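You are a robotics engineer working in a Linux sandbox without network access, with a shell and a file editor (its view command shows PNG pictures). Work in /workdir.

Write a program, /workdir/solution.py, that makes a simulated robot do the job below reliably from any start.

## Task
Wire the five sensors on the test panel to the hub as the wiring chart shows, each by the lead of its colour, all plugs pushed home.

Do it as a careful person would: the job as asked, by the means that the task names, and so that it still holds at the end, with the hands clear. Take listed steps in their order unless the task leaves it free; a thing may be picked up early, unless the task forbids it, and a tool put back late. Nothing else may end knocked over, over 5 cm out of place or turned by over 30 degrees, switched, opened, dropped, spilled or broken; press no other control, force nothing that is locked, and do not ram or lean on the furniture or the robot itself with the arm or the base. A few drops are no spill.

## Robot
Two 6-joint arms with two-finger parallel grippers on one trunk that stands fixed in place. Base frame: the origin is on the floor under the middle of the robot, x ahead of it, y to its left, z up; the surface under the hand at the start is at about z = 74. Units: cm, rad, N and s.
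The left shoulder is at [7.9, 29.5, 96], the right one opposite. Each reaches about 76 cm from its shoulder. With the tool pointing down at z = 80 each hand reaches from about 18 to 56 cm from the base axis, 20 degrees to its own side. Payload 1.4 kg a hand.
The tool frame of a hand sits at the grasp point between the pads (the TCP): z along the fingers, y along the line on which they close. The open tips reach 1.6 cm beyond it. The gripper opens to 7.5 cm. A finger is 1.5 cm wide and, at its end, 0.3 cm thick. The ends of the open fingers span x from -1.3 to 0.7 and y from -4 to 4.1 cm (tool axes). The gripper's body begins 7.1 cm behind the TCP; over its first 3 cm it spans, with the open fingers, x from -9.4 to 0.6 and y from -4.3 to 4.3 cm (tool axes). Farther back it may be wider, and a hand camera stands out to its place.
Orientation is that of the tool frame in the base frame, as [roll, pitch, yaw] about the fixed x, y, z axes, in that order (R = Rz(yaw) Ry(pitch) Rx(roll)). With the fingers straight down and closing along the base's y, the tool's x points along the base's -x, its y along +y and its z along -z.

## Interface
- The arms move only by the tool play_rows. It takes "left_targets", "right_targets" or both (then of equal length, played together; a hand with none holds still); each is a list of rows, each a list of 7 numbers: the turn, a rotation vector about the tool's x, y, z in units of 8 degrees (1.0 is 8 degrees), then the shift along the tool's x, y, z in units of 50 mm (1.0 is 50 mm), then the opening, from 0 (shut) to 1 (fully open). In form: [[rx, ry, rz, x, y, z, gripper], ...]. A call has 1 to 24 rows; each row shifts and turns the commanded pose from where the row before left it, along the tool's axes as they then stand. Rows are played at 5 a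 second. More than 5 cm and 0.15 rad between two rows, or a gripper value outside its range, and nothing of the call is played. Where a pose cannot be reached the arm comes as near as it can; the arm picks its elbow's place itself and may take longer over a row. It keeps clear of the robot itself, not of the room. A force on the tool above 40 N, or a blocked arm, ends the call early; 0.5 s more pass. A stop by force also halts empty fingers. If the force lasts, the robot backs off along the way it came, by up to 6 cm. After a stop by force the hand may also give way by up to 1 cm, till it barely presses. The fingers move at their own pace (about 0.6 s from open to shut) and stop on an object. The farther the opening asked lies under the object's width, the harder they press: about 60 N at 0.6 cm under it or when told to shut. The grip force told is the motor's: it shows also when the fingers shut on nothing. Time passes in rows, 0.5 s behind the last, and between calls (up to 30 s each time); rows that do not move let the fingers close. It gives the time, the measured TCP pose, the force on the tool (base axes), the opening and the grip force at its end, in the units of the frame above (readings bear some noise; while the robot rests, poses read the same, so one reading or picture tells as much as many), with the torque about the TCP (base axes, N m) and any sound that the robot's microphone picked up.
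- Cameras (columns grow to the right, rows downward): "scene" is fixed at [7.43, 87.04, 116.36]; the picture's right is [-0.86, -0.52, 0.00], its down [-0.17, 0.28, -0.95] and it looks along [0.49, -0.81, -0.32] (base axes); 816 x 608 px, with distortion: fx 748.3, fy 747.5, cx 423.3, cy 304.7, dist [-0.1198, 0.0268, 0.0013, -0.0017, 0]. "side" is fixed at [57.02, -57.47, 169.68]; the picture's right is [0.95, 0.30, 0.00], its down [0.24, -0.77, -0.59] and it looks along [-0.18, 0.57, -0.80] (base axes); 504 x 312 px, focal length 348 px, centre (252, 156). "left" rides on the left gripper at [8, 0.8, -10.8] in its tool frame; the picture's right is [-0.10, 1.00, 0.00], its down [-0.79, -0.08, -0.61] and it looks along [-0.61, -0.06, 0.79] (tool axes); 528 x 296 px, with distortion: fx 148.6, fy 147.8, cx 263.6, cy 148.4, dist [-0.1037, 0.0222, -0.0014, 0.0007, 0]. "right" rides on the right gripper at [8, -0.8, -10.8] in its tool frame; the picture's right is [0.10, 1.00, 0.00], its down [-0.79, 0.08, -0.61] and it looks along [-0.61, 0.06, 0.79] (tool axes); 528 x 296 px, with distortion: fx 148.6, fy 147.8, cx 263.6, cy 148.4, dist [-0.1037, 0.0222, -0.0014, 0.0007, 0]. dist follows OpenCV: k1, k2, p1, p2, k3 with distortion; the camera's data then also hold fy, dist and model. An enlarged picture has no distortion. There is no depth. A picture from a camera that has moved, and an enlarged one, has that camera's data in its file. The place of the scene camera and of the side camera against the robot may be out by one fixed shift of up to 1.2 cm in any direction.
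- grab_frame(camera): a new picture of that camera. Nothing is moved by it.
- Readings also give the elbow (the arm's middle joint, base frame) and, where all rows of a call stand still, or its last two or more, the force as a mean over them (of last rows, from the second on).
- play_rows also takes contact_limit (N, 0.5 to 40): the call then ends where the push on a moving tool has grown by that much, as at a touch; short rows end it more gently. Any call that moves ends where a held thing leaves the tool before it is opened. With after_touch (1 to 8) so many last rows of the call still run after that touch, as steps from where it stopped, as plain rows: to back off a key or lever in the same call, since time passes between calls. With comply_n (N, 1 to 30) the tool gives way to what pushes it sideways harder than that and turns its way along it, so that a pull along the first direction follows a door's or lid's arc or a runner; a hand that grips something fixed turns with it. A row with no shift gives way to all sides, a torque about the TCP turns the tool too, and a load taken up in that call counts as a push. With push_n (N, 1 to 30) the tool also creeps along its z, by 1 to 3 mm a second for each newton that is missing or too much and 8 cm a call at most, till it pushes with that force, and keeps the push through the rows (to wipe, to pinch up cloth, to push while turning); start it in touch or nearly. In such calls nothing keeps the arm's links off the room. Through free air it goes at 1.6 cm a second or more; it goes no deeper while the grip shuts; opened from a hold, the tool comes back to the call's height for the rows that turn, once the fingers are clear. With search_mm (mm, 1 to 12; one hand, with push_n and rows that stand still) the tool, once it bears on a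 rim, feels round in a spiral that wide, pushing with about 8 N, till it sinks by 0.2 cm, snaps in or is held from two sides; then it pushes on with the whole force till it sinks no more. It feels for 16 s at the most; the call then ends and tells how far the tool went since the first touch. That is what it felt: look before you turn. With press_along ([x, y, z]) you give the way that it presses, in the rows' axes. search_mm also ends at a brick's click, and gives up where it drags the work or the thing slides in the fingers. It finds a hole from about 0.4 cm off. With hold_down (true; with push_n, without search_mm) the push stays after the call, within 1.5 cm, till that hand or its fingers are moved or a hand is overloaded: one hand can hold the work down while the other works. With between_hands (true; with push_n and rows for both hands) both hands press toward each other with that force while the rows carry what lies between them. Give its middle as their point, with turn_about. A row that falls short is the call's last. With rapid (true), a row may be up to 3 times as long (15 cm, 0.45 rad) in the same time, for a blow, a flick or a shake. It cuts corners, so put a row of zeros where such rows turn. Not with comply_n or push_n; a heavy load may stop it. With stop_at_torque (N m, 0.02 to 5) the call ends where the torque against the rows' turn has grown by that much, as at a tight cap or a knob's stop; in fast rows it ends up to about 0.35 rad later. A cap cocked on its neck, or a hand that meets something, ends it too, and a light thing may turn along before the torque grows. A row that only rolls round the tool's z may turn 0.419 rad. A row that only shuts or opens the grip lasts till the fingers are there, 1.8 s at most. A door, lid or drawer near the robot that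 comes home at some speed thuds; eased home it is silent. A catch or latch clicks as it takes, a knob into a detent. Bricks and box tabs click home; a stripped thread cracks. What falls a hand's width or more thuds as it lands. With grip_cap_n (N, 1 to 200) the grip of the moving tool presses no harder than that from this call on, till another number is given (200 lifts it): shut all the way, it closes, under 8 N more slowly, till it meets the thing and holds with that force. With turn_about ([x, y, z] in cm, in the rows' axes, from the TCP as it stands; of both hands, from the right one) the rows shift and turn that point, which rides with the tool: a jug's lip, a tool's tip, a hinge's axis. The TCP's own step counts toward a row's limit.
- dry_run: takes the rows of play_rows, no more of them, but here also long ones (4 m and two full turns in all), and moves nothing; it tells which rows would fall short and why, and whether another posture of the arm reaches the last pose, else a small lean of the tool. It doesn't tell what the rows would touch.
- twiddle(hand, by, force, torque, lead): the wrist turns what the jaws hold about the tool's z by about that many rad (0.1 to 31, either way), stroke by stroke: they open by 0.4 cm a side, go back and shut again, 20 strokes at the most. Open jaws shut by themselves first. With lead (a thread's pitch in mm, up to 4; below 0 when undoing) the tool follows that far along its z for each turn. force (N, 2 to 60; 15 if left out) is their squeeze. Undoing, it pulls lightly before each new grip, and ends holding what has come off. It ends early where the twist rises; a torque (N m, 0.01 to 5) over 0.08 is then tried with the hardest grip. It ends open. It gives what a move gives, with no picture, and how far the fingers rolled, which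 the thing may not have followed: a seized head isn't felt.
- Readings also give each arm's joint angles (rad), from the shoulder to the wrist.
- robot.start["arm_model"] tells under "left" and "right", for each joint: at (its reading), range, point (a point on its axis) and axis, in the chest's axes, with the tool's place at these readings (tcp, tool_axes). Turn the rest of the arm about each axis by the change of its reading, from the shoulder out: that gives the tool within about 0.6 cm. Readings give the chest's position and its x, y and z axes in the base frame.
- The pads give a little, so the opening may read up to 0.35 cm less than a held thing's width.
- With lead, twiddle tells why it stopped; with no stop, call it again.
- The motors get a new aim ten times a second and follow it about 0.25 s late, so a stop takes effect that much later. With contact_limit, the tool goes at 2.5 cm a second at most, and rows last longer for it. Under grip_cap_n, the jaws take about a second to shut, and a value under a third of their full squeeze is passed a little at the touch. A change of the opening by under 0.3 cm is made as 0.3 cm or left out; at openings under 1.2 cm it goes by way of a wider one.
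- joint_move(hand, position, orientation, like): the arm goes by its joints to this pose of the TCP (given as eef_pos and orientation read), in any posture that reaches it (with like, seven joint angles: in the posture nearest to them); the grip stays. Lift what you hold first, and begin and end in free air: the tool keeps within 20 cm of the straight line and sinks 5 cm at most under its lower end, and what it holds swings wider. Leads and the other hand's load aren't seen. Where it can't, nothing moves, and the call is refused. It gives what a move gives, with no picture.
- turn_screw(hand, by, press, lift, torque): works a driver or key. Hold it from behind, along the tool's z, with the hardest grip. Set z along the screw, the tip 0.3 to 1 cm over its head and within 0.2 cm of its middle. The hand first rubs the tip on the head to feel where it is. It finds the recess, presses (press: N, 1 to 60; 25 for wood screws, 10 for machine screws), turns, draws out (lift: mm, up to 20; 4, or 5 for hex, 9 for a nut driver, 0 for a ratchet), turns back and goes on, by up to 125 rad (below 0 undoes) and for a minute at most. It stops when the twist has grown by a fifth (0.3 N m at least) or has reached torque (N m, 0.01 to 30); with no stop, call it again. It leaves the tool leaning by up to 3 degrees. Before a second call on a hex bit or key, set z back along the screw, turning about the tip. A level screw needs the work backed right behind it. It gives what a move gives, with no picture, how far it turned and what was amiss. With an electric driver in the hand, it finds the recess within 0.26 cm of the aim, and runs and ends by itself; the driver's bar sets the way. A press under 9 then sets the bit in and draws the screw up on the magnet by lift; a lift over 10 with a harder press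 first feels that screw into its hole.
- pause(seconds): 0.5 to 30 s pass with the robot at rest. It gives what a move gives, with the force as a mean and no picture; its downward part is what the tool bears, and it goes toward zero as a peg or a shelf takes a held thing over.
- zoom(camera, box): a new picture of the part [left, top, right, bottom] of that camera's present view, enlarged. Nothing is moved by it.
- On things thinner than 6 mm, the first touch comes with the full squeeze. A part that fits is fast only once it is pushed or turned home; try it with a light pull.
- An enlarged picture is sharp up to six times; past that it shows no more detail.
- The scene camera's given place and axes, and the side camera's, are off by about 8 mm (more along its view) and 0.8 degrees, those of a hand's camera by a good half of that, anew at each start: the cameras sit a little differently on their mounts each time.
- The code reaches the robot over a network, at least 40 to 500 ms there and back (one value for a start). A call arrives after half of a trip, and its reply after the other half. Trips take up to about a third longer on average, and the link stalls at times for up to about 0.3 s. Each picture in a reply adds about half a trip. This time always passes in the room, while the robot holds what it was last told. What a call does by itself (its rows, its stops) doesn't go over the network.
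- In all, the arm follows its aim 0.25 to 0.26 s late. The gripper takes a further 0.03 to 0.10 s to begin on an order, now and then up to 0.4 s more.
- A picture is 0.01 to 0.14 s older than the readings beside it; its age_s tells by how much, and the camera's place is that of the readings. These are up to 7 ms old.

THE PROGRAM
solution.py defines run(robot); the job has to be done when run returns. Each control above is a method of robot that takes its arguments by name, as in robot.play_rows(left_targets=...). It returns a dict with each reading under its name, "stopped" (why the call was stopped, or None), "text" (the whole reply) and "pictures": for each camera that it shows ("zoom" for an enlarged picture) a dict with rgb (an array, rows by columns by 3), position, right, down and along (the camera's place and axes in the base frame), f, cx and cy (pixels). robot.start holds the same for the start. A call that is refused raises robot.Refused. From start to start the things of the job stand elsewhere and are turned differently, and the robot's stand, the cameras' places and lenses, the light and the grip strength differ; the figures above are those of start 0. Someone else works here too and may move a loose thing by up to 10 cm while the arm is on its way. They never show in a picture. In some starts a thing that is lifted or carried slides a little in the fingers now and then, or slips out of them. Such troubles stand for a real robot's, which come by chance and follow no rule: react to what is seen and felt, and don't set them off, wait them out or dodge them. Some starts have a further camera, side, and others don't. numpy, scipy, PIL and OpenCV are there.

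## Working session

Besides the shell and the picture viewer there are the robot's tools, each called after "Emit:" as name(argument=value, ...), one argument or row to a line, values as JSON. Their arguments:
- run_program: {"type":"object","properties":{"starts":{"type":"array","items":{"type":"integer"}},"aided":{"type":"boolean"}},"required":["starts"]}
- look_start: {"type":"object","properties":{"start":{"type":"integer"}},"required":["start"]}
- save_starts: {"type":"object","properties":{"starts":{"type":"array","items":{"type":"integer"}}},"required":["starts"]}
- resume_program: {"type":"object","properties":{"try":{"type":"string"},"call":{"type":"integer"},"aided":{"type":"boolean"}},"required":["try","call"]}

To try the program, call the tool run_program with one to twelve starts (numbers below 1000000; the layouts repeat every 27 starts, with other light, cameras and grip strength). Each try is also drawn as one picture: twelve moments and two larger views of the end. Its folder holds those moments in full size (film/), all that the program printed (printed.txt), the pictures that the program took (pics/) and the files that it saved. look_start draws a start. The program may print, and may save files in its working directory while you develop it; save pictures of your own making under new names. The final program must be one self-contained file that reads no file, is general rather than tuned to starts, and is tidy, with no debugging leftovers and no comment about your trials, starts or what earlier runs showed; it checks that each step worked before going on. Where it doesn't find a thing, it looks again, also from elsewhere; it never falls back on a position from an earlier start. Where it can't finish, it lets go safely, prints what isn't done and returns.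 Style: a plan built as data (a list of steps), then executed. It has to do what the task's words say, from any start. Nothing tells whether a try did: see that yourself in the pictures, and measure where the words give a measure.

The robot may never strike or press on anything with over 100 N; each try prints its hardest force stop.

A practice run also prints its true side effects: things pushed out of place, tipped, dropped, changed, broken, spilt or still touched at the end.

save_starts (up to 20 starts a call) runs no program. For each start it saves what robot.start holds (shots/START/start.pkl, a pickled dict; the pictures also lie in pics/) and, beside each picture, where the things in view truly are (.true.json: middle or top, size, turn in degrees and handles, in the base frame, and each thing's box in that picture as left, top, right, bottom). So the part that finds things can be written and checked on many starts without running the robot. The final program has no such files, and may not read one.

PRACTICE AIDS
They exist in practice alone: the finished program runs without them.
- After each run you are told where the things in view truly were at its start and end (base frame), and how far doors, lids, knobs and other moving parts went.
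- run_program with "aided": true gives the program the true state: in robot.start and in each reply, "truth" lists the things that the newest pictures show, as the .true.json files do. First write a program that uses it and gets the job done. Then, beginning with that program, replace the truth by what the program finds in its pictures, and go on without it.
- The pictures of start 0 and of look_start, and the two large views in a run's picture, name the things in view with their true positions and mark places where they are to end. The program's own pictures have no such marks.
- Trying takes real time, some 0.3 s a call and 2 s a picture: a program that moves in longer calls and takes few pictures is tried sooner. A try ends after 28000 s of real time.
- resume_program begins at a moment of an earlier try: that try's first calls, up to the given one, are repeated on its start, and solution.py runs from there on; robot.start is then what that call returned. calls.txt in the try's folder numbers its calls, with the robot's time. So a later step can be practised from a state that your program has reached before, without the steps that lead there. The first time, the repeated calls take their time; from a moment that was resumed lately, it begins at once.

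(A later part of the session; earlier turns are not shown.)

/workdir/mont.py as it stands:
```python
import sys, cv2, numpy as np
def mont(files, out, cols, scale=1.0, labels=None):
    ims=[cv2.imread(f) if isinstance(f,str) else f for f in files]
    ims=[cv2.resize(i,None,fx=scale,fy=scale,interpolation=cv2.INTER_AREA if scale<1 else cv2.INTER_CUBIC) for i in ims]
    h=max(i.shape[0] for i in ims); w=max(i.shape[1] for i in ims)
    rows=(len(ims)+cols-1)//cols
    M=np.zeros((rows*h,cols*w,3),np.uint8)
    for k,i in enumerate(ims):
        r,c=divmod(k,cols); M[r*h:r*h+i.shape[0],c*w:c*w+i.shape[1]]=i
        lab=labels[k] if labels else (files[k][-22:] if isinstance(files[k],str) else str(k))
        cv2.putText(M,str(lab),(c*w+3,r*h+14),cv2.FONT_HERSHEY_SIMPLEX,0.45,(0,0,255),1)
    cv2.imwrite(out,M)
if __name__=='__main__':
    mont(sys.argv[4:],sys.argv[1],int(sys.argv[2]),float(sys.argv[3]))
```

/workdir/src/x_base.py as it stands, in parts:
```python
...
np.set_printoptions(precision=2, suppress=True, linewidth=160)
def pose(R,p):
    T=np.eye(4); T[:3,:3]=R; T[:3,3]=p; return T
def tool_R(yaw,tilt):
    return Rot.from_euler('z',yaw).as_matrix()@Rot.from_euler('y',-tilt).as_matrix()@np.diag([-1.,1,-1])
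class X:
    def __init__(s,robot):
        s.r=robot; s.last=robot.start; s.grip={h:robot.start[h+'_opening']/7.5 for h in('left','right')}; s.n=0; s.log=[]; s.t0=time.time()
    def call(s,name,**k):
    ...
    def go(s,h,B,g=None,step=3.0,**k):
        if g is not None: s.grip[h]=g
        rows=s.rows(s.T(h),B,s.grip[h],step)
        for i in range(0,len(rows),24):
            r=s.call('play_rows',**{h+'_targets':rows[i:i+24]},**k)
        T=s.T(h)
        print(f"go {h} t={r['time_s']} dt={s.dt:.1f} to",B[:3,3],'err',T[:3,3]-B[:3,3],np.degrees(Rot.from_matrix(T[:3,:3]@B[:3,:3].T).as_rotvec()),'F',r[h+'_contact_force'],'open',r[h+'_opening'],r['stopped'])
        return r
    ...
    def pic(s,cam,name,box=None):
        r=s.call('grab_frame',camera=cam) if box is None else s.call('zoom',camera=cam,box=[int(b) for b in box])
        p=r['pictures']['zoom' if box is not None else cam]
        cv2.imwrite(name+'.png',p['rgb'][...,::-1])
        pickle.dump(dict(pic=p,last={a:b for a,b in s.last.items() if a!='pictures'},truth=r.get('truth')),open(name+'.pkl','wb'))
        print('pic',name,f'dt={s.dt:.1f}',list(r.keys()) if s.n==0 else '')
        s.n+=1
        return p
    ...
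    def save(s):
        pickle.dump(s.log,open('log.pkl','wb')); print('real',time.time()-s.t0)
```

Emit:
run_program(
  starts=[0],
)

```text
start 0: the program ran to its end; ended at 20 s after 32 calls; force stops 0; side effects: none; picture: runs/004_start0/film.png
truly, at the start (base frame, cm): yellow lead middle [30.1, 8.0, 74.3]; yellow plug middle [40.3, 4.8, 74.7], turned -122.0 degrees; yellow plug middle [37.2, 0.1, 74.7], turned -123.0 degrees; orange lead middle [36.6, -28.4, 74.3]; orange plug middle [47.0, -26.0, 74.7], turned -92.0 degrees; orange plug middle [46.8, -31.6, 74.7], turned -92.0 degrees; green lead middle [55.1, 32.4, 74.3]; green plug middle [62.8, 39.2, 74.7], turned -57.0 degrees; green plug middle [65.8, 34.5, 74.7], turned -57.0 degrees; purple lead middle [29.8, 20.1, 74.6]; purple plug middle [39.2, 21.0, 74.9], turned 103.0 degrees; purple plug middle [38.9, 15.3, 74.7], turned 56.0 degrees; black lead middle [30.8, -5.2, 74.3]; black plug middle [41.4, -6.6, 74.7], turned -113.0 degrees; black plug middle [39.2, -11.8, 74.7], turned -113.0 degrees
truly, at the end (base frame, cm): yellow lead middle [30.1, 8.0, 74.3]; yellow plug middle [40.3, 4.8, 74.7], turned -122.0 degrees; yellow plug middle [37.2, 0.1, 74.7], turned -123.0 degrees; orange lead middle [36.6, -28.4, 74.3]; orange plug middle [47.0, -26.0, 74.7], turned -92.0 degrees; orange plug middle [46.8, -31.6, 74.7], turned -92.0 degrees; green lead middle [55.1, 32.4, 74.3]; green plug middle [62.8, 39.2, 74.7], turned -57.0 degrees; green plug middle [65.8, 34.5, 74.7], turned -57.0 degrees; purple lead middle [29.8, 20.1, 74.6]; purple plug middle [39.2, 21.0, 74.9], turned 103.0 degrees; purple plug middle [38.9, 15.3, 74.7], turned 56.0 degrees; black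 lead middle [30.8, -5.2, 74.3]; black plug middle [41.4, -6.6, 74.7], turned -113.0 degrees; black plug middle [39.2, -11.8, 74.7], turned -113.0 degrees; wiring chart middle [73.6, 2.2, 87.3], turned -102.0 degrees
go right t=1.0 dt=0.8 to [ 25. -45. 100.] err [ 0.09 -0.11 -0.03] [-0.38  0.   -0.21] F [1.2, -0.1, 0.2] open 7.5 None
hold left t=1.7 dt=0.5 [33.05 21.71 99.69] [3.138, 0.0, 3.14] F [0.4, -0.3, 1.0] open 7.5 0.1 None
hold left t=2.5 dt=0.5 [33.05 21.71 99.69] [3.138, 0.0, 3.14] F [0.2, 0.2, 0.5] open 7.5 0.0 None
hold left t=3.3 dt=0.6 [33.05 21.71 99.69] [3.138, 0.0, 3.14] F [0.3, -0.9, 0.2] open 7.5 0.0 None
go left t=5.5 dt=1.7 to [42.  8. 86.] err [-0.07  0.07  0.05] [0.08 0.09 0.14] F [0.1, -0.2, 1.4] open 3.8 None
go left t=6.3 dt=1.5 to [42.  8. 86.] err [-0.06 -0.03  0.03] [0.08 0.09 0.07] F [0.2, 0.9, -0.2] open 3.8 None
go left t=7.0 dt=0.5 to [42.  8. 86.] err [ 0.11 -0.06 -0.02] [-0.28 -0.19 -0.25] F [0.6, 0.2, 0.0] open 3.8 None
hold left t=8.2 dt=0.7 [42.1   7.93 85.98] [-3.136, 0.527, 3.14] F [0.1, 0.2, 0.4] open 3.8 0.1 None
pic a0 dt=0.8 ['stopped', 'text', 'taken', 'pictures']
pic a1 dt=0.6 
pic a2 dt=0.5 
pic a3 dt=1.2 
pic a4 dt=0.7 
go left t=9.6 dt=0.7 to [42.  8. 80.] err [0.04 0.04 0.05] [-0.18 -0.08 -0.19] F [-0.3, 0.2, 0.0] open 7.5 None
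pic a5 dt=0.6 
pic a6 dt=0.5 
go left t=11.0 dt=0.9 to [42.  8. 80.] err [-0.05  0.12 -0.35] [0.35 0.77 0.67] F [1.1, 0.1, -0.1] open 0.0 None
pic a7 dt=1.1 
pic a8 dt=0.5 
pic a9 dt=1.2 
[41.85, 8.18, 79.6] [3.135, 0.776, -3.14]
[41.89, 8.22, 79.62] [3.133, 0.776, 3.141]
[41.91, 8.29, 79.71] [3.133, 0.778, 3.141]
[41.86, 8.43, 79.68] [3.133, 0.778, 3.141]
[41.86, 8.48, 79.65] [3.131, 0.778, 3.141]
[41.96, 8.55, 79.73] [3.133, 0.778, 3.141]
[41.83, 8.41, 79.69] [3.133, 0.778, 3.138]
[41.87, 8.45, 79.71] [3.133, 0.778, 3.14]
[41.82, 8.36, 79.72] [3.133, 0.778, 3.138]
[41.98, 8.25, 79.85] [3.136, 0.782, 3.14]
[41.97, 8.13, 79.89] [3.138, 0.782, 3.14]
[41.96, 7.98, 79.96] [3.14, 0.784, 3.14]
real 24.202302932739258
```

```bash
cd /workdir; R=runs/004_start0; python3 mont.py tmp/a.png 3 1.2 $R/a{0,1,2,5,6,4,7,8}.png;  python3 mont.py tmp/b.png 2 1 $R/a{3,9}.png
```

```text
(no output)
```

View /workdir/tmp/a.png

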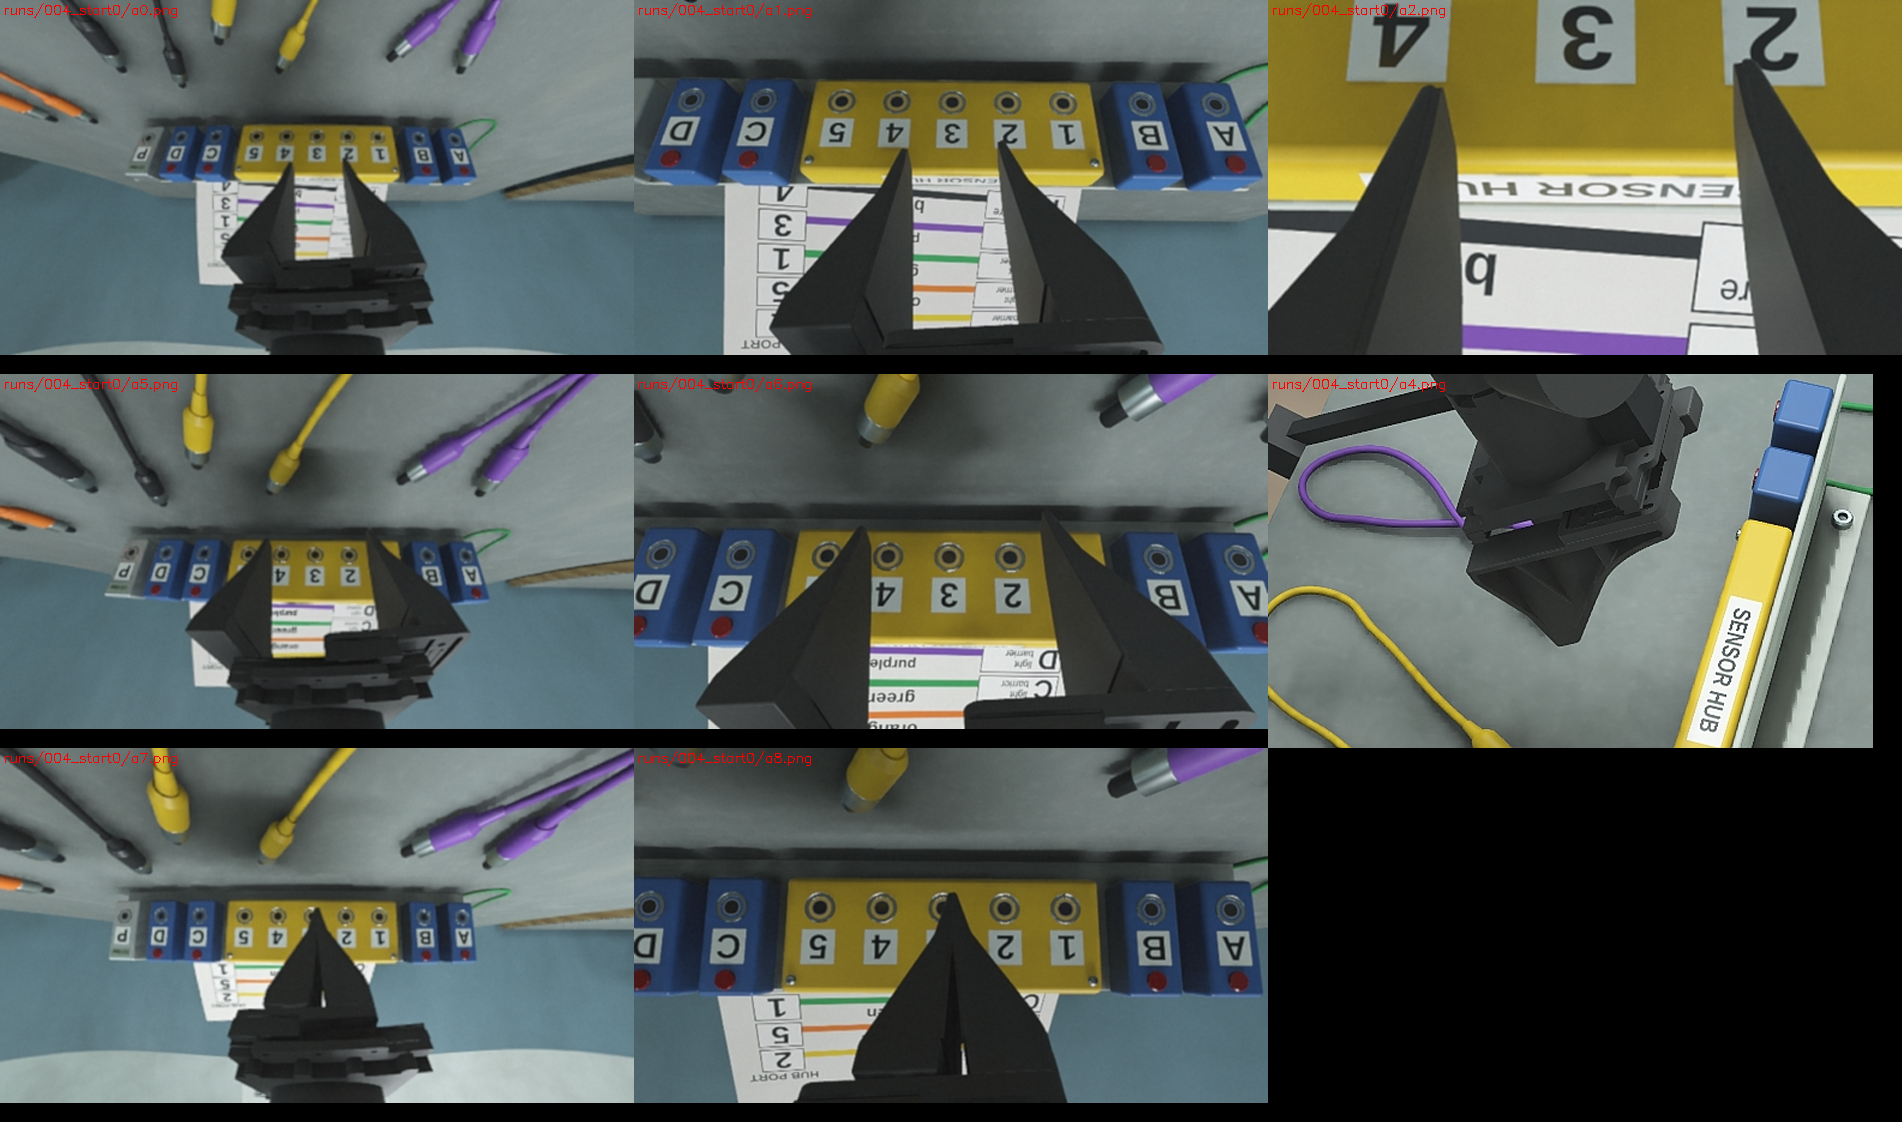

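View /workdir/tmp/b.png

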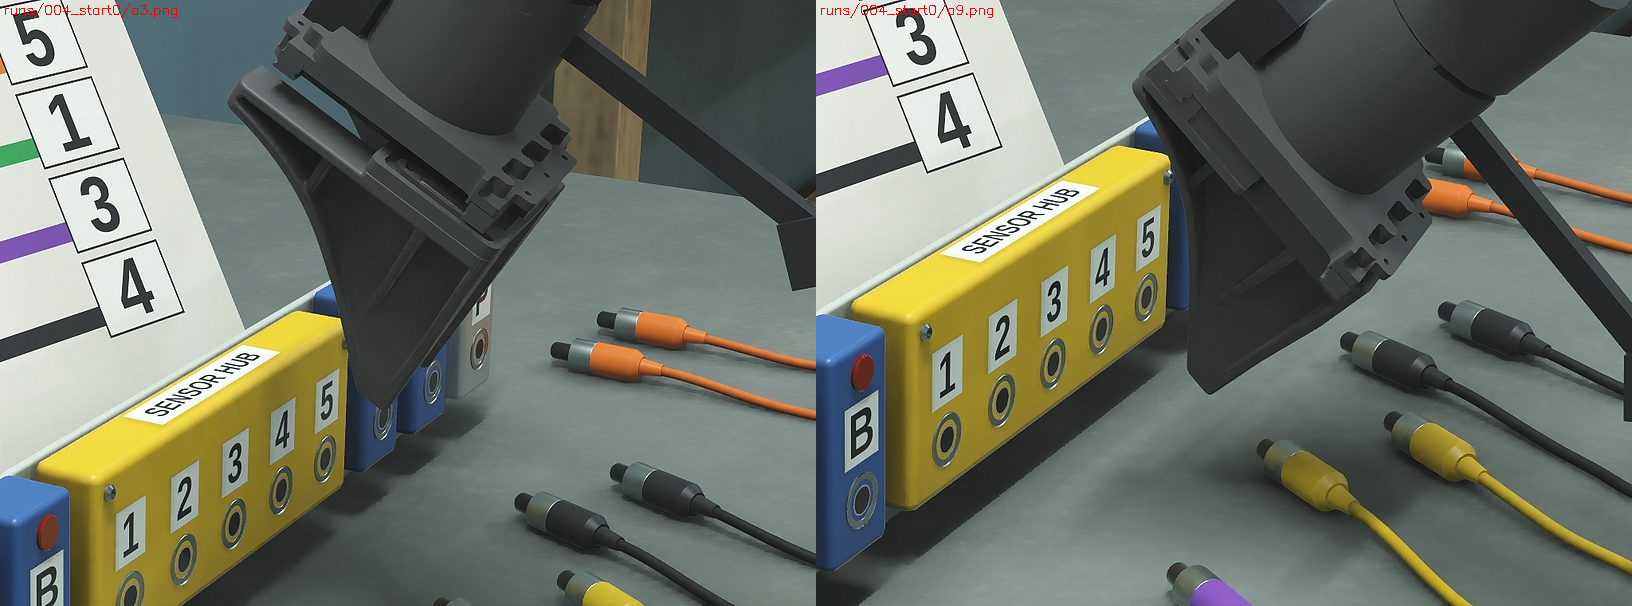

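```bash
cd /workdir; cat src/x_base.py > solution.py; cat >> solution.py <<'E'
def run(robot):
    x=X(robot); d=np.radians
    rng=np.random.default_rng(1)
    for h,o,sg in(('left','right',1),('right','left',-1)):
        x.go(o,pose(tool_R(0,0),[25,-45*sg,100]))
        x.go(h,pose(tool_R(0,d(20)),[34,15*sg,96]),g=1)
        for i in range(14):
            p=[rng.uniform(32,41),sg*rng.uniform(-8,24),rng.uniform(81,93)]
            yaw=rng.uniform(-25,25)-(p[1]-0)*0.9; tilt=rng.uniform(10,42)
            if i<3: yaw=0; tilt=30; p=[40,sg*(16-10*i),81]
            x.go(h,pose(tool_R(d(yaw),d(tilt)),p),g=[1,0.2,0.5][i%3])
            x.pic(h,f'{h}{i:02d}f'); x.pic(h,f'{h}{i:02d}z',[132,60,396,208])
        x.go(h,pose(tool_R(0,d(20)),[34,15*sg,96]),g=1)
    x.save()
E
```

```text
(no output)
```

Emit:
run_program(
  starts=[0,1,26,16],
)

```text
start 0: the program ran to its end; ended at 63 s after 90 calls; force stops 0; side effects: none; picture: runs/005_start0/film.png
truly, at the start (base frame, cm): yellow lead middle [30.1, 8.0, 74.3]; yellow plug middle [40.3, 4.8, 74.7], turned -122.0 degrees; yellow plug middle [37.2, 0.1, 74.7], turned -123.0 degrees; orange lead middle [36.6, -28.4, 74.3]; orange plug middle [47.0, -26.0, 74.7], turned -92.0 degrees; orange plug middle [46.8, -31.6, 74.7], turned -92.0 degrees; green lead middle [55.1, 32.4, 74.3]; green plug middle [62.8, 39.2, 74.7], turned -57.0 degrees; green plug middle [65.8, 34.5, 74.7], turned -57.0 degrees; purple lead middle [29.8, 20.1, 74.6]; purple plug middle [39.2, 21.0, 74.9], turned 103.0 degrees; purple plug middle [38.9, 15.3, 74.7], turned 56.0 degrees; black lead middle [30.8, -5.2, 74.3]; black plug middle [41.4, -6.6, 74.7], turned -113.0 degrees; black plug middle [39.2, -11.8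, 74.7], turned -113.0 degrees
truly, at the end (base frame, cm): yellow lead middle [30.1, 8.0, 74.3]; yellow plug middle [40.3, 4.8, 74.7], turned -122.0 degrees; yellow plug middle [37.2, 0.1, 74.7], turned -123.0 degrees; orange lead middle [36.6, -28.4, 74.3]; orange plug middle [47.0, -26.0, 74.7], turned -92.0 degrees; orange plug middle [46.8, -31.6, 74.7], turned -92.0 degrees; green lead middle [55.1, 32.4, 74.3]; green plug middle [62.8, 39.2, 74.7], turned -57.0 degrees; green plug middle [65.8, 34.5, 74.7], turned -57.0 degrees; purple lead middle [29.8, 20.1, 74.6]; purple plug middle [39.2, 21.0, 74.9], turned 103.0 degrees; purple plug middle [38.9, 15.3, 74.7], turned 56.0 degrees; black lead middle [30.8, -5.2, 74.3]; black plug middle [41.4, -6.6, 74.7], turned -113.0 degrees; black plug middle [39.2, -11.8, 74.7], turned -113.0 degrees; wiring chart middle [73.6, 2.2, 87.3], turned -102.0 degrees
29 0.62] F [0.4, -1.0, -0.3] open 7.5 None
go right t=37.4 dt=1.8 to [ 40. -16.  81.] err [0.18 0.32 0.48] [ 0.08 -0.42 -0.45] F [-1.5, 0.3, 0.6] open 7.5 None
pic right00f dt=0.6 
pic right00z dt=0.5 
go right t=38.9 dt=1.0 to [40. -6. 81.] err [ 0.17 -0.17 -0.31] [ 0.08 -0.14  0.25] F [-1.8, -1.9, 0.6] open 1.48 None
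pic right01f dt=0.7 
pic right01z dt=0.5 
go right t=40.4 dt=0.8 to [40.  4. 81.] err [-0.16 -0.07  0.05] [-0.08  0.03 -0.08] F [-1.4, -1.2, 0.2] open 3.78 None
pic right02f dt=0.6 
pic right02z dt=0.5 
go right t=42.8 dt=1.2 to [ 32.56 -18.42  82.97] err [ 0.16  0.18 -0.1 ] [-0.45 -0.11 -0.21] F [0.7, 0.7, -0.6] open 7.48 None
pic right03f dt=1.2 
pic right03z dt=0.5 
go right t=45.1 dt=1.4 to [38.22  2.29 85.76] err [-0.24 -0.33  0.17] [0.38 0.33 0.44] F [-2.1, -2.5, -1.2] open 1.54 None
pic right04f dt=0.8 
pic right04z dt=0.6 
go right t=46.8 dt=0.9 to [35.79  4.61 88.6 ] err [-0.09  0.03 -0.37] [-0.29  0.15 -0.6 ] F [-0.5, -1.7, -0.6] open 3.73 None
pic right05f dt=0.7 
pic right05z dt=0.5 
go right t=48.3 dt=0.9 to [37.88 -5.8  91.41] err [ 0.04 -0.    0.24] [-0.07 -0.48  0.06] F [1.4, 2.4, 0.0] open 7.5 None
pic right06f dt=1.1 
pic right06z dt=0.5 
go right t=50.1 dt=1.0 to [35.08 -9.4  83.36] err [0.14 0.26 0.3 ] [ 0.5  -0.4   0.06] F [-1.0, -0.1, 0.9] open 1.54 None
pic right07f dt=0.7 
pic right07z dt=0.6 
go right t=51.9 dt=1.0 to [34.31  5.66 84.09] err [-0.19 -0.08 -0.23] [-0.02  0.71  0.38] F [-0.5, -1.3, -0.5] open 3.73 None
pic right08f dt=0.7 
pic right08z dt=0.5 
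go right t=53.4 dt=1.2 to [33.16 -4.04 86.05] err [ 0.18  0.21 -0.21] [-0.36 -0.47 -0.6 ] F [1.1, 1.3, -0.4] open 7.5 None
pic right09f dt=1.1 
pic right09z dt=0.5 
go right t=55.4 dt=1.0 to [ 37.28 -18.87  89.72] err [ 0.14 -0.07  0.09] [ 0.11 -0.16  0.32] F [1.0, 0.4, -0.5] open 1.5 None
pic right10f dt=0.6 
pic right10z dt=0.5 
go right t=57.9 dt=1.6 to [35.31  4.49 83.44] err [-0.42 -0.26  0.21] [0.1  0.45 0.14] F [-0.8, -2.2, 0.2] open 3.7 None
pic right11f dt=0.7 
pic right11z dt=0.5 
go right t=59.9 dt=1.1 to [ 34.82 -10.45  92.66] err [ 0.03 -0.04 -0.12] [-0.42 -0.03  0.04] F [0.8, 1.4, 0.0] open 7.5 None
pic right12f dt=1.1 
pic right12z dt=0.5 
go right t=61.0 dt=0.6 to [ 38.83 -11.1   92.01] err [-0.   -0.11  0.11] [ 0.27 -0.21  0.02] F [-1.9, -0.5, 0.1] open 1.54 None
pic right13f dt=0.6 
pic right13z dt=0.5 
go right t=62.5 dt=0.8 to [ 34. -15.  96.] err [-0.02  0.24 -0.19] [-0.09  0.4   0.29] F [-1.4, -1.4, -0.7] open 7.5 None
real 72.60906219482422

start 1: the program crashed; ended at 0 s after 1 calls; force stops 0; side effects: none; picture: runs/005_start1/film.png
truly, at the start (base frame, cm): yellow lead middle [36.5, -4.3, 74.3]; yellow plug middle [47.0, -2.7, 74.7], turned -97.0 degrees; yellow plug middle [46.4, -8.3, 74.7], turned -97.0 degrees; orange lead middle [41.2, -35.9, 74.3]; orange plug middle [51.6, -33.3, 74.7], turned -91.0 degrees; orange plug middle [51.5, -38.9, 74.7], turned -91.0 degrees; green lead middle [34.9, 25.4, 74.3]; green plug middle [45.5, 26.7, 74.7], turned -98.0 degrees; green plug middle [44.7, 21.1, 74.7], turned -98.0 degrees; purple lead middle [36.2, 9.4, 74.3]; purple plug middle [46.7, 7.6, 74.7], turned -115.0 degrees; purple plug middle [44.4, 2.5, 74.7], turned -115.0 degrees; black lead middle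 [29.7, -19.6, 74.3]; black plug middle [37.4, -12.2, 74.7], turned -61.0 degrees; black plug middle [40.1, -17.1, 74.7], turned -61.0 degrees
truly, at the end (base frame, cm): yellow lead middle [36.5, -4.3, 74.3]; yellow plug middle [47.0, -2.7, 74.7], turned -97.0 degrees; yellow plug middle [46.4, -8.3, 74.7], turned -97.0 degrees; orange lead middle [41.2, -35.9, 74.3]; orange plug middle [51.6, -33.3, 74.7], turned -91.0 degrees; orange plug middle [51.5, -38.9, 74.7], turned -91.0 degrees; green lead middle [34.9, 25.4, 74.3]; green plug middle [45.5, 26.7, 74.7], turned -98.0 degrees; green plug middle [44.7, 21.1, 74.7], turned -98.0 degrees; purple lead middle [36.2, 9.4, 74.3]; purple plug middle [46.7, 7.6, 74.7], turned -115.0 degrees; purple plug middle [44.4, 2.5, 74.7], turned -115.0 degrees; black lead middle [29.7, -19.6, 74.3]; black plug middle [37.4, -12.2, 74.7], turned -61.0 degrees; black plug middle [40.1, -17.1, 74.7], turned -61.0 degrees
Traceback (most recent call last):
  File "solution.py", line 61, in run
    x.go(o,pose(tool_R(0,0),[25,-45*sg,100]))
    ~~~~^^^^^^^^^^^^^^^^^^^^^^^^^^^^^^^^^^^^^
  File "solution.py", line 32, in go
    r=s.call('play_rows',**{h+'_targets':rows[i:i+24]},**k)
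  File "solution.py", line 13, in call
    r=getattr(s.r,name)(**k)
Refused: 1.0013333333333334 is not a number from 0 to 1

start 26: the program ran to its end; ended at 76 s after 90 calls; force stops 0; side effects: none; picture: runs/005_start26/film.png
truly, at the start (base frame, cm): yellow lead middle [34.3, -13.9, 74.5]; yellow plug middle [42.6, -6.7, 74.7], turned -63.0 degrees; yellow plug middle [44.5, -11.9, 74.8], turned -62.0 degrees; orange lead middle [38.4, -38.6, 74.3]; orange plug middle [49.0, -37.4, 74.7], turned -99.0 degrees; orange plug middle [48.2, -42.9, 74.7], turned -99.0 degrees; green lead middle [51.4, 29.7, 74.3]; green plug middle [61.9, 28.1, 74.7], turned -114.0 degrees; green plug middle [59.7, 23.0, 74.7], turned -114.0 degrees; purple lead middle [41.3, 3.5, 74.3]; purple plug middle [51.4, 7.0, 74.7], turned -86.0 degrees; purple plug middle [51.8, 1.4, 74.7], turned -86.0 degrees; black lead middle [35.6, -16.0, 74.3]; black plug middle [46.4, -16.6, 74.7], turned -108.0 degrees; black plug middle [44.3, -21.8, 74.7], turned -107.0 degrees
truly, at the end (base frame, cm): yellow lead middle [34.3, -13.9, 74.5]; yellow plug middle [42.6, -6.7, 74.7], turned -63.0 degrees; yellow plug middle [44.5, -11.9, 74.8], turned -62.0 degrees; orange lead middle [38.4, -38.6, 74.3]; orange plug middle [49.0, -37.4, 74.7], turned -99.0 degrees; orange plug middle [48.2, -42.9, 74.7], turned -99.0 degrees; green lead middle [51.4, 29.7, 74.3]; green plug middle [61.9, 28.1, 74.7], turned -114.0 degrees; green plug middle [59.7, 23.0, 74.7], turned -114.0 degrees; purple lead middle [41.3, 3.5, 74.3]; purple plug middle [51.4, 7.0, 74.7], turned -86.0 degrees; purple plug middle [51.8, 1.4, 74.7], turned -86.0 degrees; black lead middle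 [35.6, -16.0, 74.3]; black plug middle [46.4, -16.6, 74.7], turned -108.0 degrees; black plug middle [44.3, -21.8, 74.7], turned -107.0 degrees; wiring chart middle [75.2, -21.5, 87.3], turned -84.0 degrees
0.18 0.22] F [-1.4, -1.0, -0.9] open 7.5 None
go right t=45.3 dt=1.0 to [ 40. -16.  81.] err [0.4  0.35 0.23] [ 0.52 -0.71  0.1 ] F [-0.4, -0.3, 0.1] open 7.5 None
pic right00f dt=0.7 
pic right00z dt=0.6 
go right t=47.2 dt=1.2 to [40. -6. 81.] err [ 0.02 -0.28 -0.2 ] [-0.18 -0.08 -0.31] F [-1.4, -1.2, -0.1] open 1.5 None
pic right01f dt=0.6 
pic right01z dt=0.5 
go right t=49.2 dt=0.9 to [40.  4. 81.] err [ 0.1  -0.19  0.11] [-0.18  0.09 -0.31] F [0.5, 0.8, 0.0] open 3.8 None
pic right02f dt=0.7 
pic right02z dt=0.6 
go right t=51.9 dt=1.6 to [ 32.56 -18.42  82.97] err [-0.01  0.62 -0.18] [-0.08 -0.05  0.33] F [0.5, -0.2, 0.4] open 7.5 None
pic right03f dt=1.2 
pic right03z dt=0.5 
go right t=54.5 dt=1.2 to [38.22  2.29 85.76] err [-0.29 -0.3   0.13] [0.21 0.22 0.  ] F [-2.0, -1.8, -0.5] open 1.5 None
pic right04f dt=0.7 
pic right04z dt=0.5 
go right t=56.5 dt=1.3 to [35.79  4.61 88.6 ] err [ 0.23 -0.01 -0.44] [-0.18  0.53 -0.22] F [-0.4, -2.3, 0.0] open 3.8 None
pic right05f dt=0.8 
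pic right05z dt=0.5 
go right t=58.5 dt=1.3 to [37.88 -5.8  91.41] err [-0.05  0.23  0.28] [-0.17 -0.44  0.17] F [-0.4, 0.0, 0.1] open 7.5 None
pic right06f dt=0.6 
pic right06z dt=0.5 
go right t=60.6 dt=1.3 to [35.08 -9.4  83.36] err [0.19 0.18 0.26] [ 0.26 -0.76 -0.24] F [0.3, 0.4, 0.4] open 1.54 None
pic right07f dt=0.8 
pic right07z dt=0.6 
go right t=62.6 dt=1.1 to [34.31  5.66 84.09] err [-0.25 -0.36 -0.02] [-0.13  0.75  0.44] F [-1.3, -2.5, -0.2] open 3.72 None
pic right08f dt=1.1 
pic right08z dt=0.5 
go right t=64.5 dt=0.9 to [33.16 -4.04 86.05] err [ 0.11  0.2  -0.17] [-0.08 -0.53 -0.36] F [1.5, 2.0, -0.3] open 7.5 None
pic right09f dt=0.7 
pic right09z dt=0.5 
go right t=66.8 dt=1.1 to [ 37.28 -18.87  89.72] err [ 0.14 -0.04 -0.48] [-0.08  0.57  0.35] F [1.2, -0.3, 0.3] open 1.48 None
pic right10f dt=0.6 
pic right10z dt=0.5 
go right t=69.7 dt=1.3 to [35.31  4.49 83.44] err [ 0.16 -0.17  0.7 ] [ 0.23  0.11 -0.3 ] F [-1.8, -2.3, -0.7] open 3.78 None
pic right11f dt=1.0 
pic right11z dt=0.5 
go right t=72.2 dt=1.2 to [ 34.82 -10.45  92.66] err [-0.06  0.06 -0.37] [-0.16 -0.17  0.17] F [1.2, 1.0, 0.0] open 7.49 None
pic right12f dt=0.7 
pic right12z dt=0.5 
go right t=73.7 dt=0.7 to [ 38.83 -11.1   92.01] err [-0.16 -0.23  0.18] [-0.08 -0.33 -0.17] F [-0.3, -0.2, 0.3] open 1.5 None
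pic right13f dt=0.6 
pic right13z dt=0.5 
go right t=75.5 dt=0.7 to [ 34. -15.  96.] err [ 0.09  0.33 -0.32] [0.19 0.52 0.5 ] F [-1.6, -0.6, -0.9] open 7.49 None
real 78.06423997879028

start 16: the program crashed; ended at 0 s after 1 calls; force stops 0; side effects: none; picture: runs/005_start16/film.png
truly, at the start (base frame, cm): yellow lead middle [36.3, -14.0, 74.3]; yellow plug middle [46.8, -11.9, 74.7], turned -93.0 degrees; yellow plug middle [46.4, -17.5, 74.7], turned -93.0 degrees; orange lead middle [52.0, -46.9, 74.3]; orange plug middle [62.5, -45.2, 74.7], turned -96.0 degrees; orange plug middle [61.9, -50.8, 74.7], turned -96.0 degrees; green lead middle [36.9, 16.2, 74.3]; green plug middle [47.5, 17.5, 74.7], turned -98.0 degrees; green plug middle [46.7, 12.0, 74.7], turned -98.0 degrees; purple lead middle [40.3, 7.2, 74.3]; purple plug middle [50.6, 4.5, 74.7], turned -120.0 degrees; purple plug middle [47.9, -0.3, 74.7], turned -120.0 degrees; black lead middle [33.2, -27.8, 74.3]; black plug middle [43.1, -24.0, 74.7], turned -84.0 degrees; black plug middle [43.7, -29.6, 74.7], turned -84.0 degrees
truly, at the end (base frame, cm): yellow lead middle [36.3, -14.0, 74.3]; yellow plug middle [46.8, -11.9, 74.7], turned -93.0 degrees; yellow plug middle [46.4, -17.5, 74.7], turned -93.0 degrees; orange lead middle [52.0, -46.9, 74.3]; orange plug middle [62.5, -45.2, 74.7], turned -96.0 degrees; orange plug middle [61.9, -50.8, 74.7], turned -96.0 degrees; green lead middle [36.9, 16.2, 74.3]; green plug middle [47.5, 17.5, 74.7], turned -98.0 degrees; green plug middle [46.7, 12.0, 74.7], turned -98.0 degrees; purple lead middle [40.3, 7.2, 74.3]; purple plug middle [50.6, 4.5, 74.7], turned -120.0 degrees; purple plug middle [47.9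, -0.3, 74.7], turned -120.0 degrees; black lead middle [33.2, -27.8, 74.3]; black plug middle [43.1, -24.0, 74.7], turned -84.0 degrees; black plug middle [43.7, -29.6, 74.7], turned -84.0 degrees
Traceback (most recent call last):
  File "solution.py", line 61, in run
    x.go(o,pose(tool_R(0,0),[25,-45*sg,100]))
    ~~~~^^^^^^^^^^^^^^^^^^^^^^^^^^^^^^^^^^^^^
  File "solution.py", line 32, in go
    r=s.call('play_rows',**{h+'_targets':rows[i:i+24]},**k)
  File "solution.py", line 13, in call
    r=getattr(s.r,name)(**k)
Refused: 1.0013333333333334 is not a number from 0 to 1
```

```bash
cd /workdir; ls runs; tail -n1 runs/*/printed.txt | cut -c1-100; ls -la --time-style=full-iso runs/*/log.pkl
```

```text
003_start0
004_start0
005_start0
005_start1
005_start16
005_start26
==> runs/003_start0/printed.txt <==
{'stopped': None, 'text': 'time_s: 3.0\nleft_eef_pos: [33.01, 21.52, 89.89]\nleft_orientation: [3.14

==> runs/004_start0/printed.txt <==
real 24.202302932739258

==> runs/005_start0/printed.txt <==
real 72.60906219482422

==> runs/005_start1/printed.txt <==
Refused: 1.0013333333333334 is not a number from 0 to 1

==> runs/005_start16/printed.txt <==
Refused: 1.0013333333333334 is not a number from 0 to 1

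==> runs/005_start26/printed.txt <==
real 78.06423997879028
-rw-r--r-- 1 agent agent 44290 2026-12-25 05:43:40.665127917 +0000 runs/004_start0/log.pkl
-rw-r--r-- 1 agent agent 81417 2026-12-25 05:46:17.304589031 +0000 runs/005_start0/log.pkl
-rw-r--r-- 1 agent agent 82320 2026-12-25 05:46:22.018346340 +0000 runs/005_start26/log.pkl
```

```bash
cd /workdir; sed -i "s|s.grip={h:robot.start\[h+'_opening'\]/7.5|s.grip={h:min(1,max(0,robot.start[h+'_opening']/7.5))|" src/x_base.py solution.py; sed -i "s|^def pose(R,p):|_LOG=open('out.txt','w')\n_print=print\ndef print(*a): _print(*a,file=_LOG,flush=True)\ndef pose(R,p):|" src/x_base.py solution.py; head -12 solution.py;  R=runs/005_start26; python3 mont.py tmp/a.png 4 0.93 $R/left0[0-7]z.png $R/right0[0-3]z.png $R/right0[4-7]f.png
```

```text
import numpy as np, cv2, pickle, time
from scipy.spatial.transform import Rotation as Rot
np.set_printoptions(precision=2, suppress=True, linewidth=160)
_LOG=open('out.txt','w')
_print=print
def print(*a): _print(*a,file=_LOG,flush=True)
def pose(R,p):
    T=np.eye(4); T[:3,:3]=R; T[:3,3]=p; return T
def tool_R(yaw,tilt):
    return Rot.from_euler('z',yaw).as_matrix()@Rot.from_euler('y',-tilt).as_matrix()@np.diag([-1.,1,-1])
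class X:
    def __init__(s,robot):
```

Emit:
run_program(
  starts=[1,16],
)

```text
start 1: the program ran to its end; ended at 71 s after 90 calls; force stops 0; side effects: none; picture: runs/006_start1/film.png
truly, at the start (base frame, cm): yellow lead middle [36.5, -4.3, 74.3]; yellow plug middle [47.0, -2.7, 74.7], turned -97.0 degrees; yellow plug middle [46.4, -8.3, 74.7], turned -97.0 degrees; orange lead middle [41.2, -35.9, 74.3]; orange plug middle [51.6, -33.3, 74.7], turned -91.0 degrees; orange plug middle [51.5, -38.9, 74.7], turned -91.0 degrees; green lead middle [34.9, 25.4, 74.3]; green plug middle [45.5, 26.7, 74.7], turned -98.0 degrees; green plug middle [44.7, 21.1, 74.7], turned -98.0 degrees; purple lead middle [36.2, 9.4, 74.3]; purple plug middle [46.7, 7.6, 74.7], turned -115.0 degrees; purple plug middle [44.4, 2.5, 74.7], turned -115.0 degrees; black lead middle [29.7, -19.6, 74.3]; black plug middle [37.4, -12.2, 74.7], turned -61.0 degrees; black plug middle [40.1, -17.1, 74.7], turned -61.0 degrees
truly, at the end (base frame, cm): yellow lead middle [36.5, -4.3, 74.3]; yellow plug middle [47.0, -2.7, 74.7], turned -97.0 degrees; yellow plug middle [46.4, -8.3, 74.7], turned -97.0 degrees; orange lead middle [41.2, -35.9, 74.3]; orange plug middle [51.6, -33.3, 74.7], turned -91.0 degrees; orange plug middle [51.5, -38.9, 74.7], turned -91.0 degrees; green lead middle [34.9, 25.4, 74.3]; green plug middle [45.5, 26.7, 74.7], turned -98.0 degrees; green plug middle [44.7, 21.1, 74.7], turned -98.0 degrees; purple lead middle [36.2, 9.4, 74.3]; purple plug middle [46.7, 7.6, 74.7], turned -115.0 degrees; purple plug middle [44.4, 2.5, 74.7], turned -115.0 degrees; black lead middle [29.7, -19.6, 74.3]; black plug middle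 [37.4, -12.2, 74.7], turned -61.0 degrees; black plug middle [40.1, -17.1, 74.7], turned -61.0 degrees; wiring chart middle [74.3, -10.7, 87.3], turned -100.0 degrees

start 16: the program ran to its end; ended at 81 s after 90 calls; force stops 0; side effects: none; picture: runs/006_start16/film.png
truly, at the start (base frame, cm): yellow lead middle [36.3, -14.0, 74.3]; yellow plug middle [46.8, -11.9, 74.7], turned -93.0 degrees; yellow plug middle [46.4, -17.5, 74.7], turned -93.0 degrees; orange lead middle [52.0, -46.9, 74.3]; orange plug middle [62.5, -45.2, 74.7], turned -96.0 degrees; orange plug middle [61.9, -50.8, 74.7], turned -96.0 degrees; green lead middle [36.9, 16.2, 74.3]; green plug middle [47.5, 17.5, 74.7], turned -98.0 degrees; green plug middle [46.7, 12.0, 74.7], turned -98.0 degrees; purple lead middle [40.3, 7.2, 74.3]; purple plug middle [50.6, 4.5, 74.7], turned -120.0 degrees; purple plug middle [47.9, -0.3, 74.7], turned -120.0 degrees; black lead middle [33.2, -27.8, 74.3]; black plug middle [43.1, -24.0, 74.7], turned -84.0 degrees; black plug middle [43.7, -29.6, 74.7], turned -84.0 degrees
truly, at the end (base frame, cm): yellow lead middle [36.3, -14.0, 74.3]; yellow plug middle [46.8, -11.9, 74.7], turned -93.0 degrees; yellow plug middle [46.4, -17.5, 74.7], turned -93.0 degrees; orange lead middle [52.0, -46.9, 74.3]; orange plug middle [62.5, -45.2, 74.7], turned -96.0 degrees; orange plug middle [61.9, -50.8, 74.7], turned -96.0 degrees; green lead middle [36.9, 16.2, 74.3]; green plug middle [47.5, 17.5, 74.7], turned -98.0 degrees; green plug middle [46.7, 12.0, 74.7], turned -98.0 degrees; purple lead middle [40.3, 7.2, 74.3]; purple plug middle [50.6, 4.5, 74.7], turned -120.0 degrees; purple plug middle [47.9, -0.3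, 74.7], turned -120.0 degrees; black lead middle [33.2, -27.8, 74.3]; black plug middle [43.1, -24.0, 74.7], turned -84.0 degrees; black plug middle [43.7, -29.6, 74.7], turned -84.0 degrees; wiring chart middle [77.1, -19.2, 87.3], turned -83.0 degrees
```

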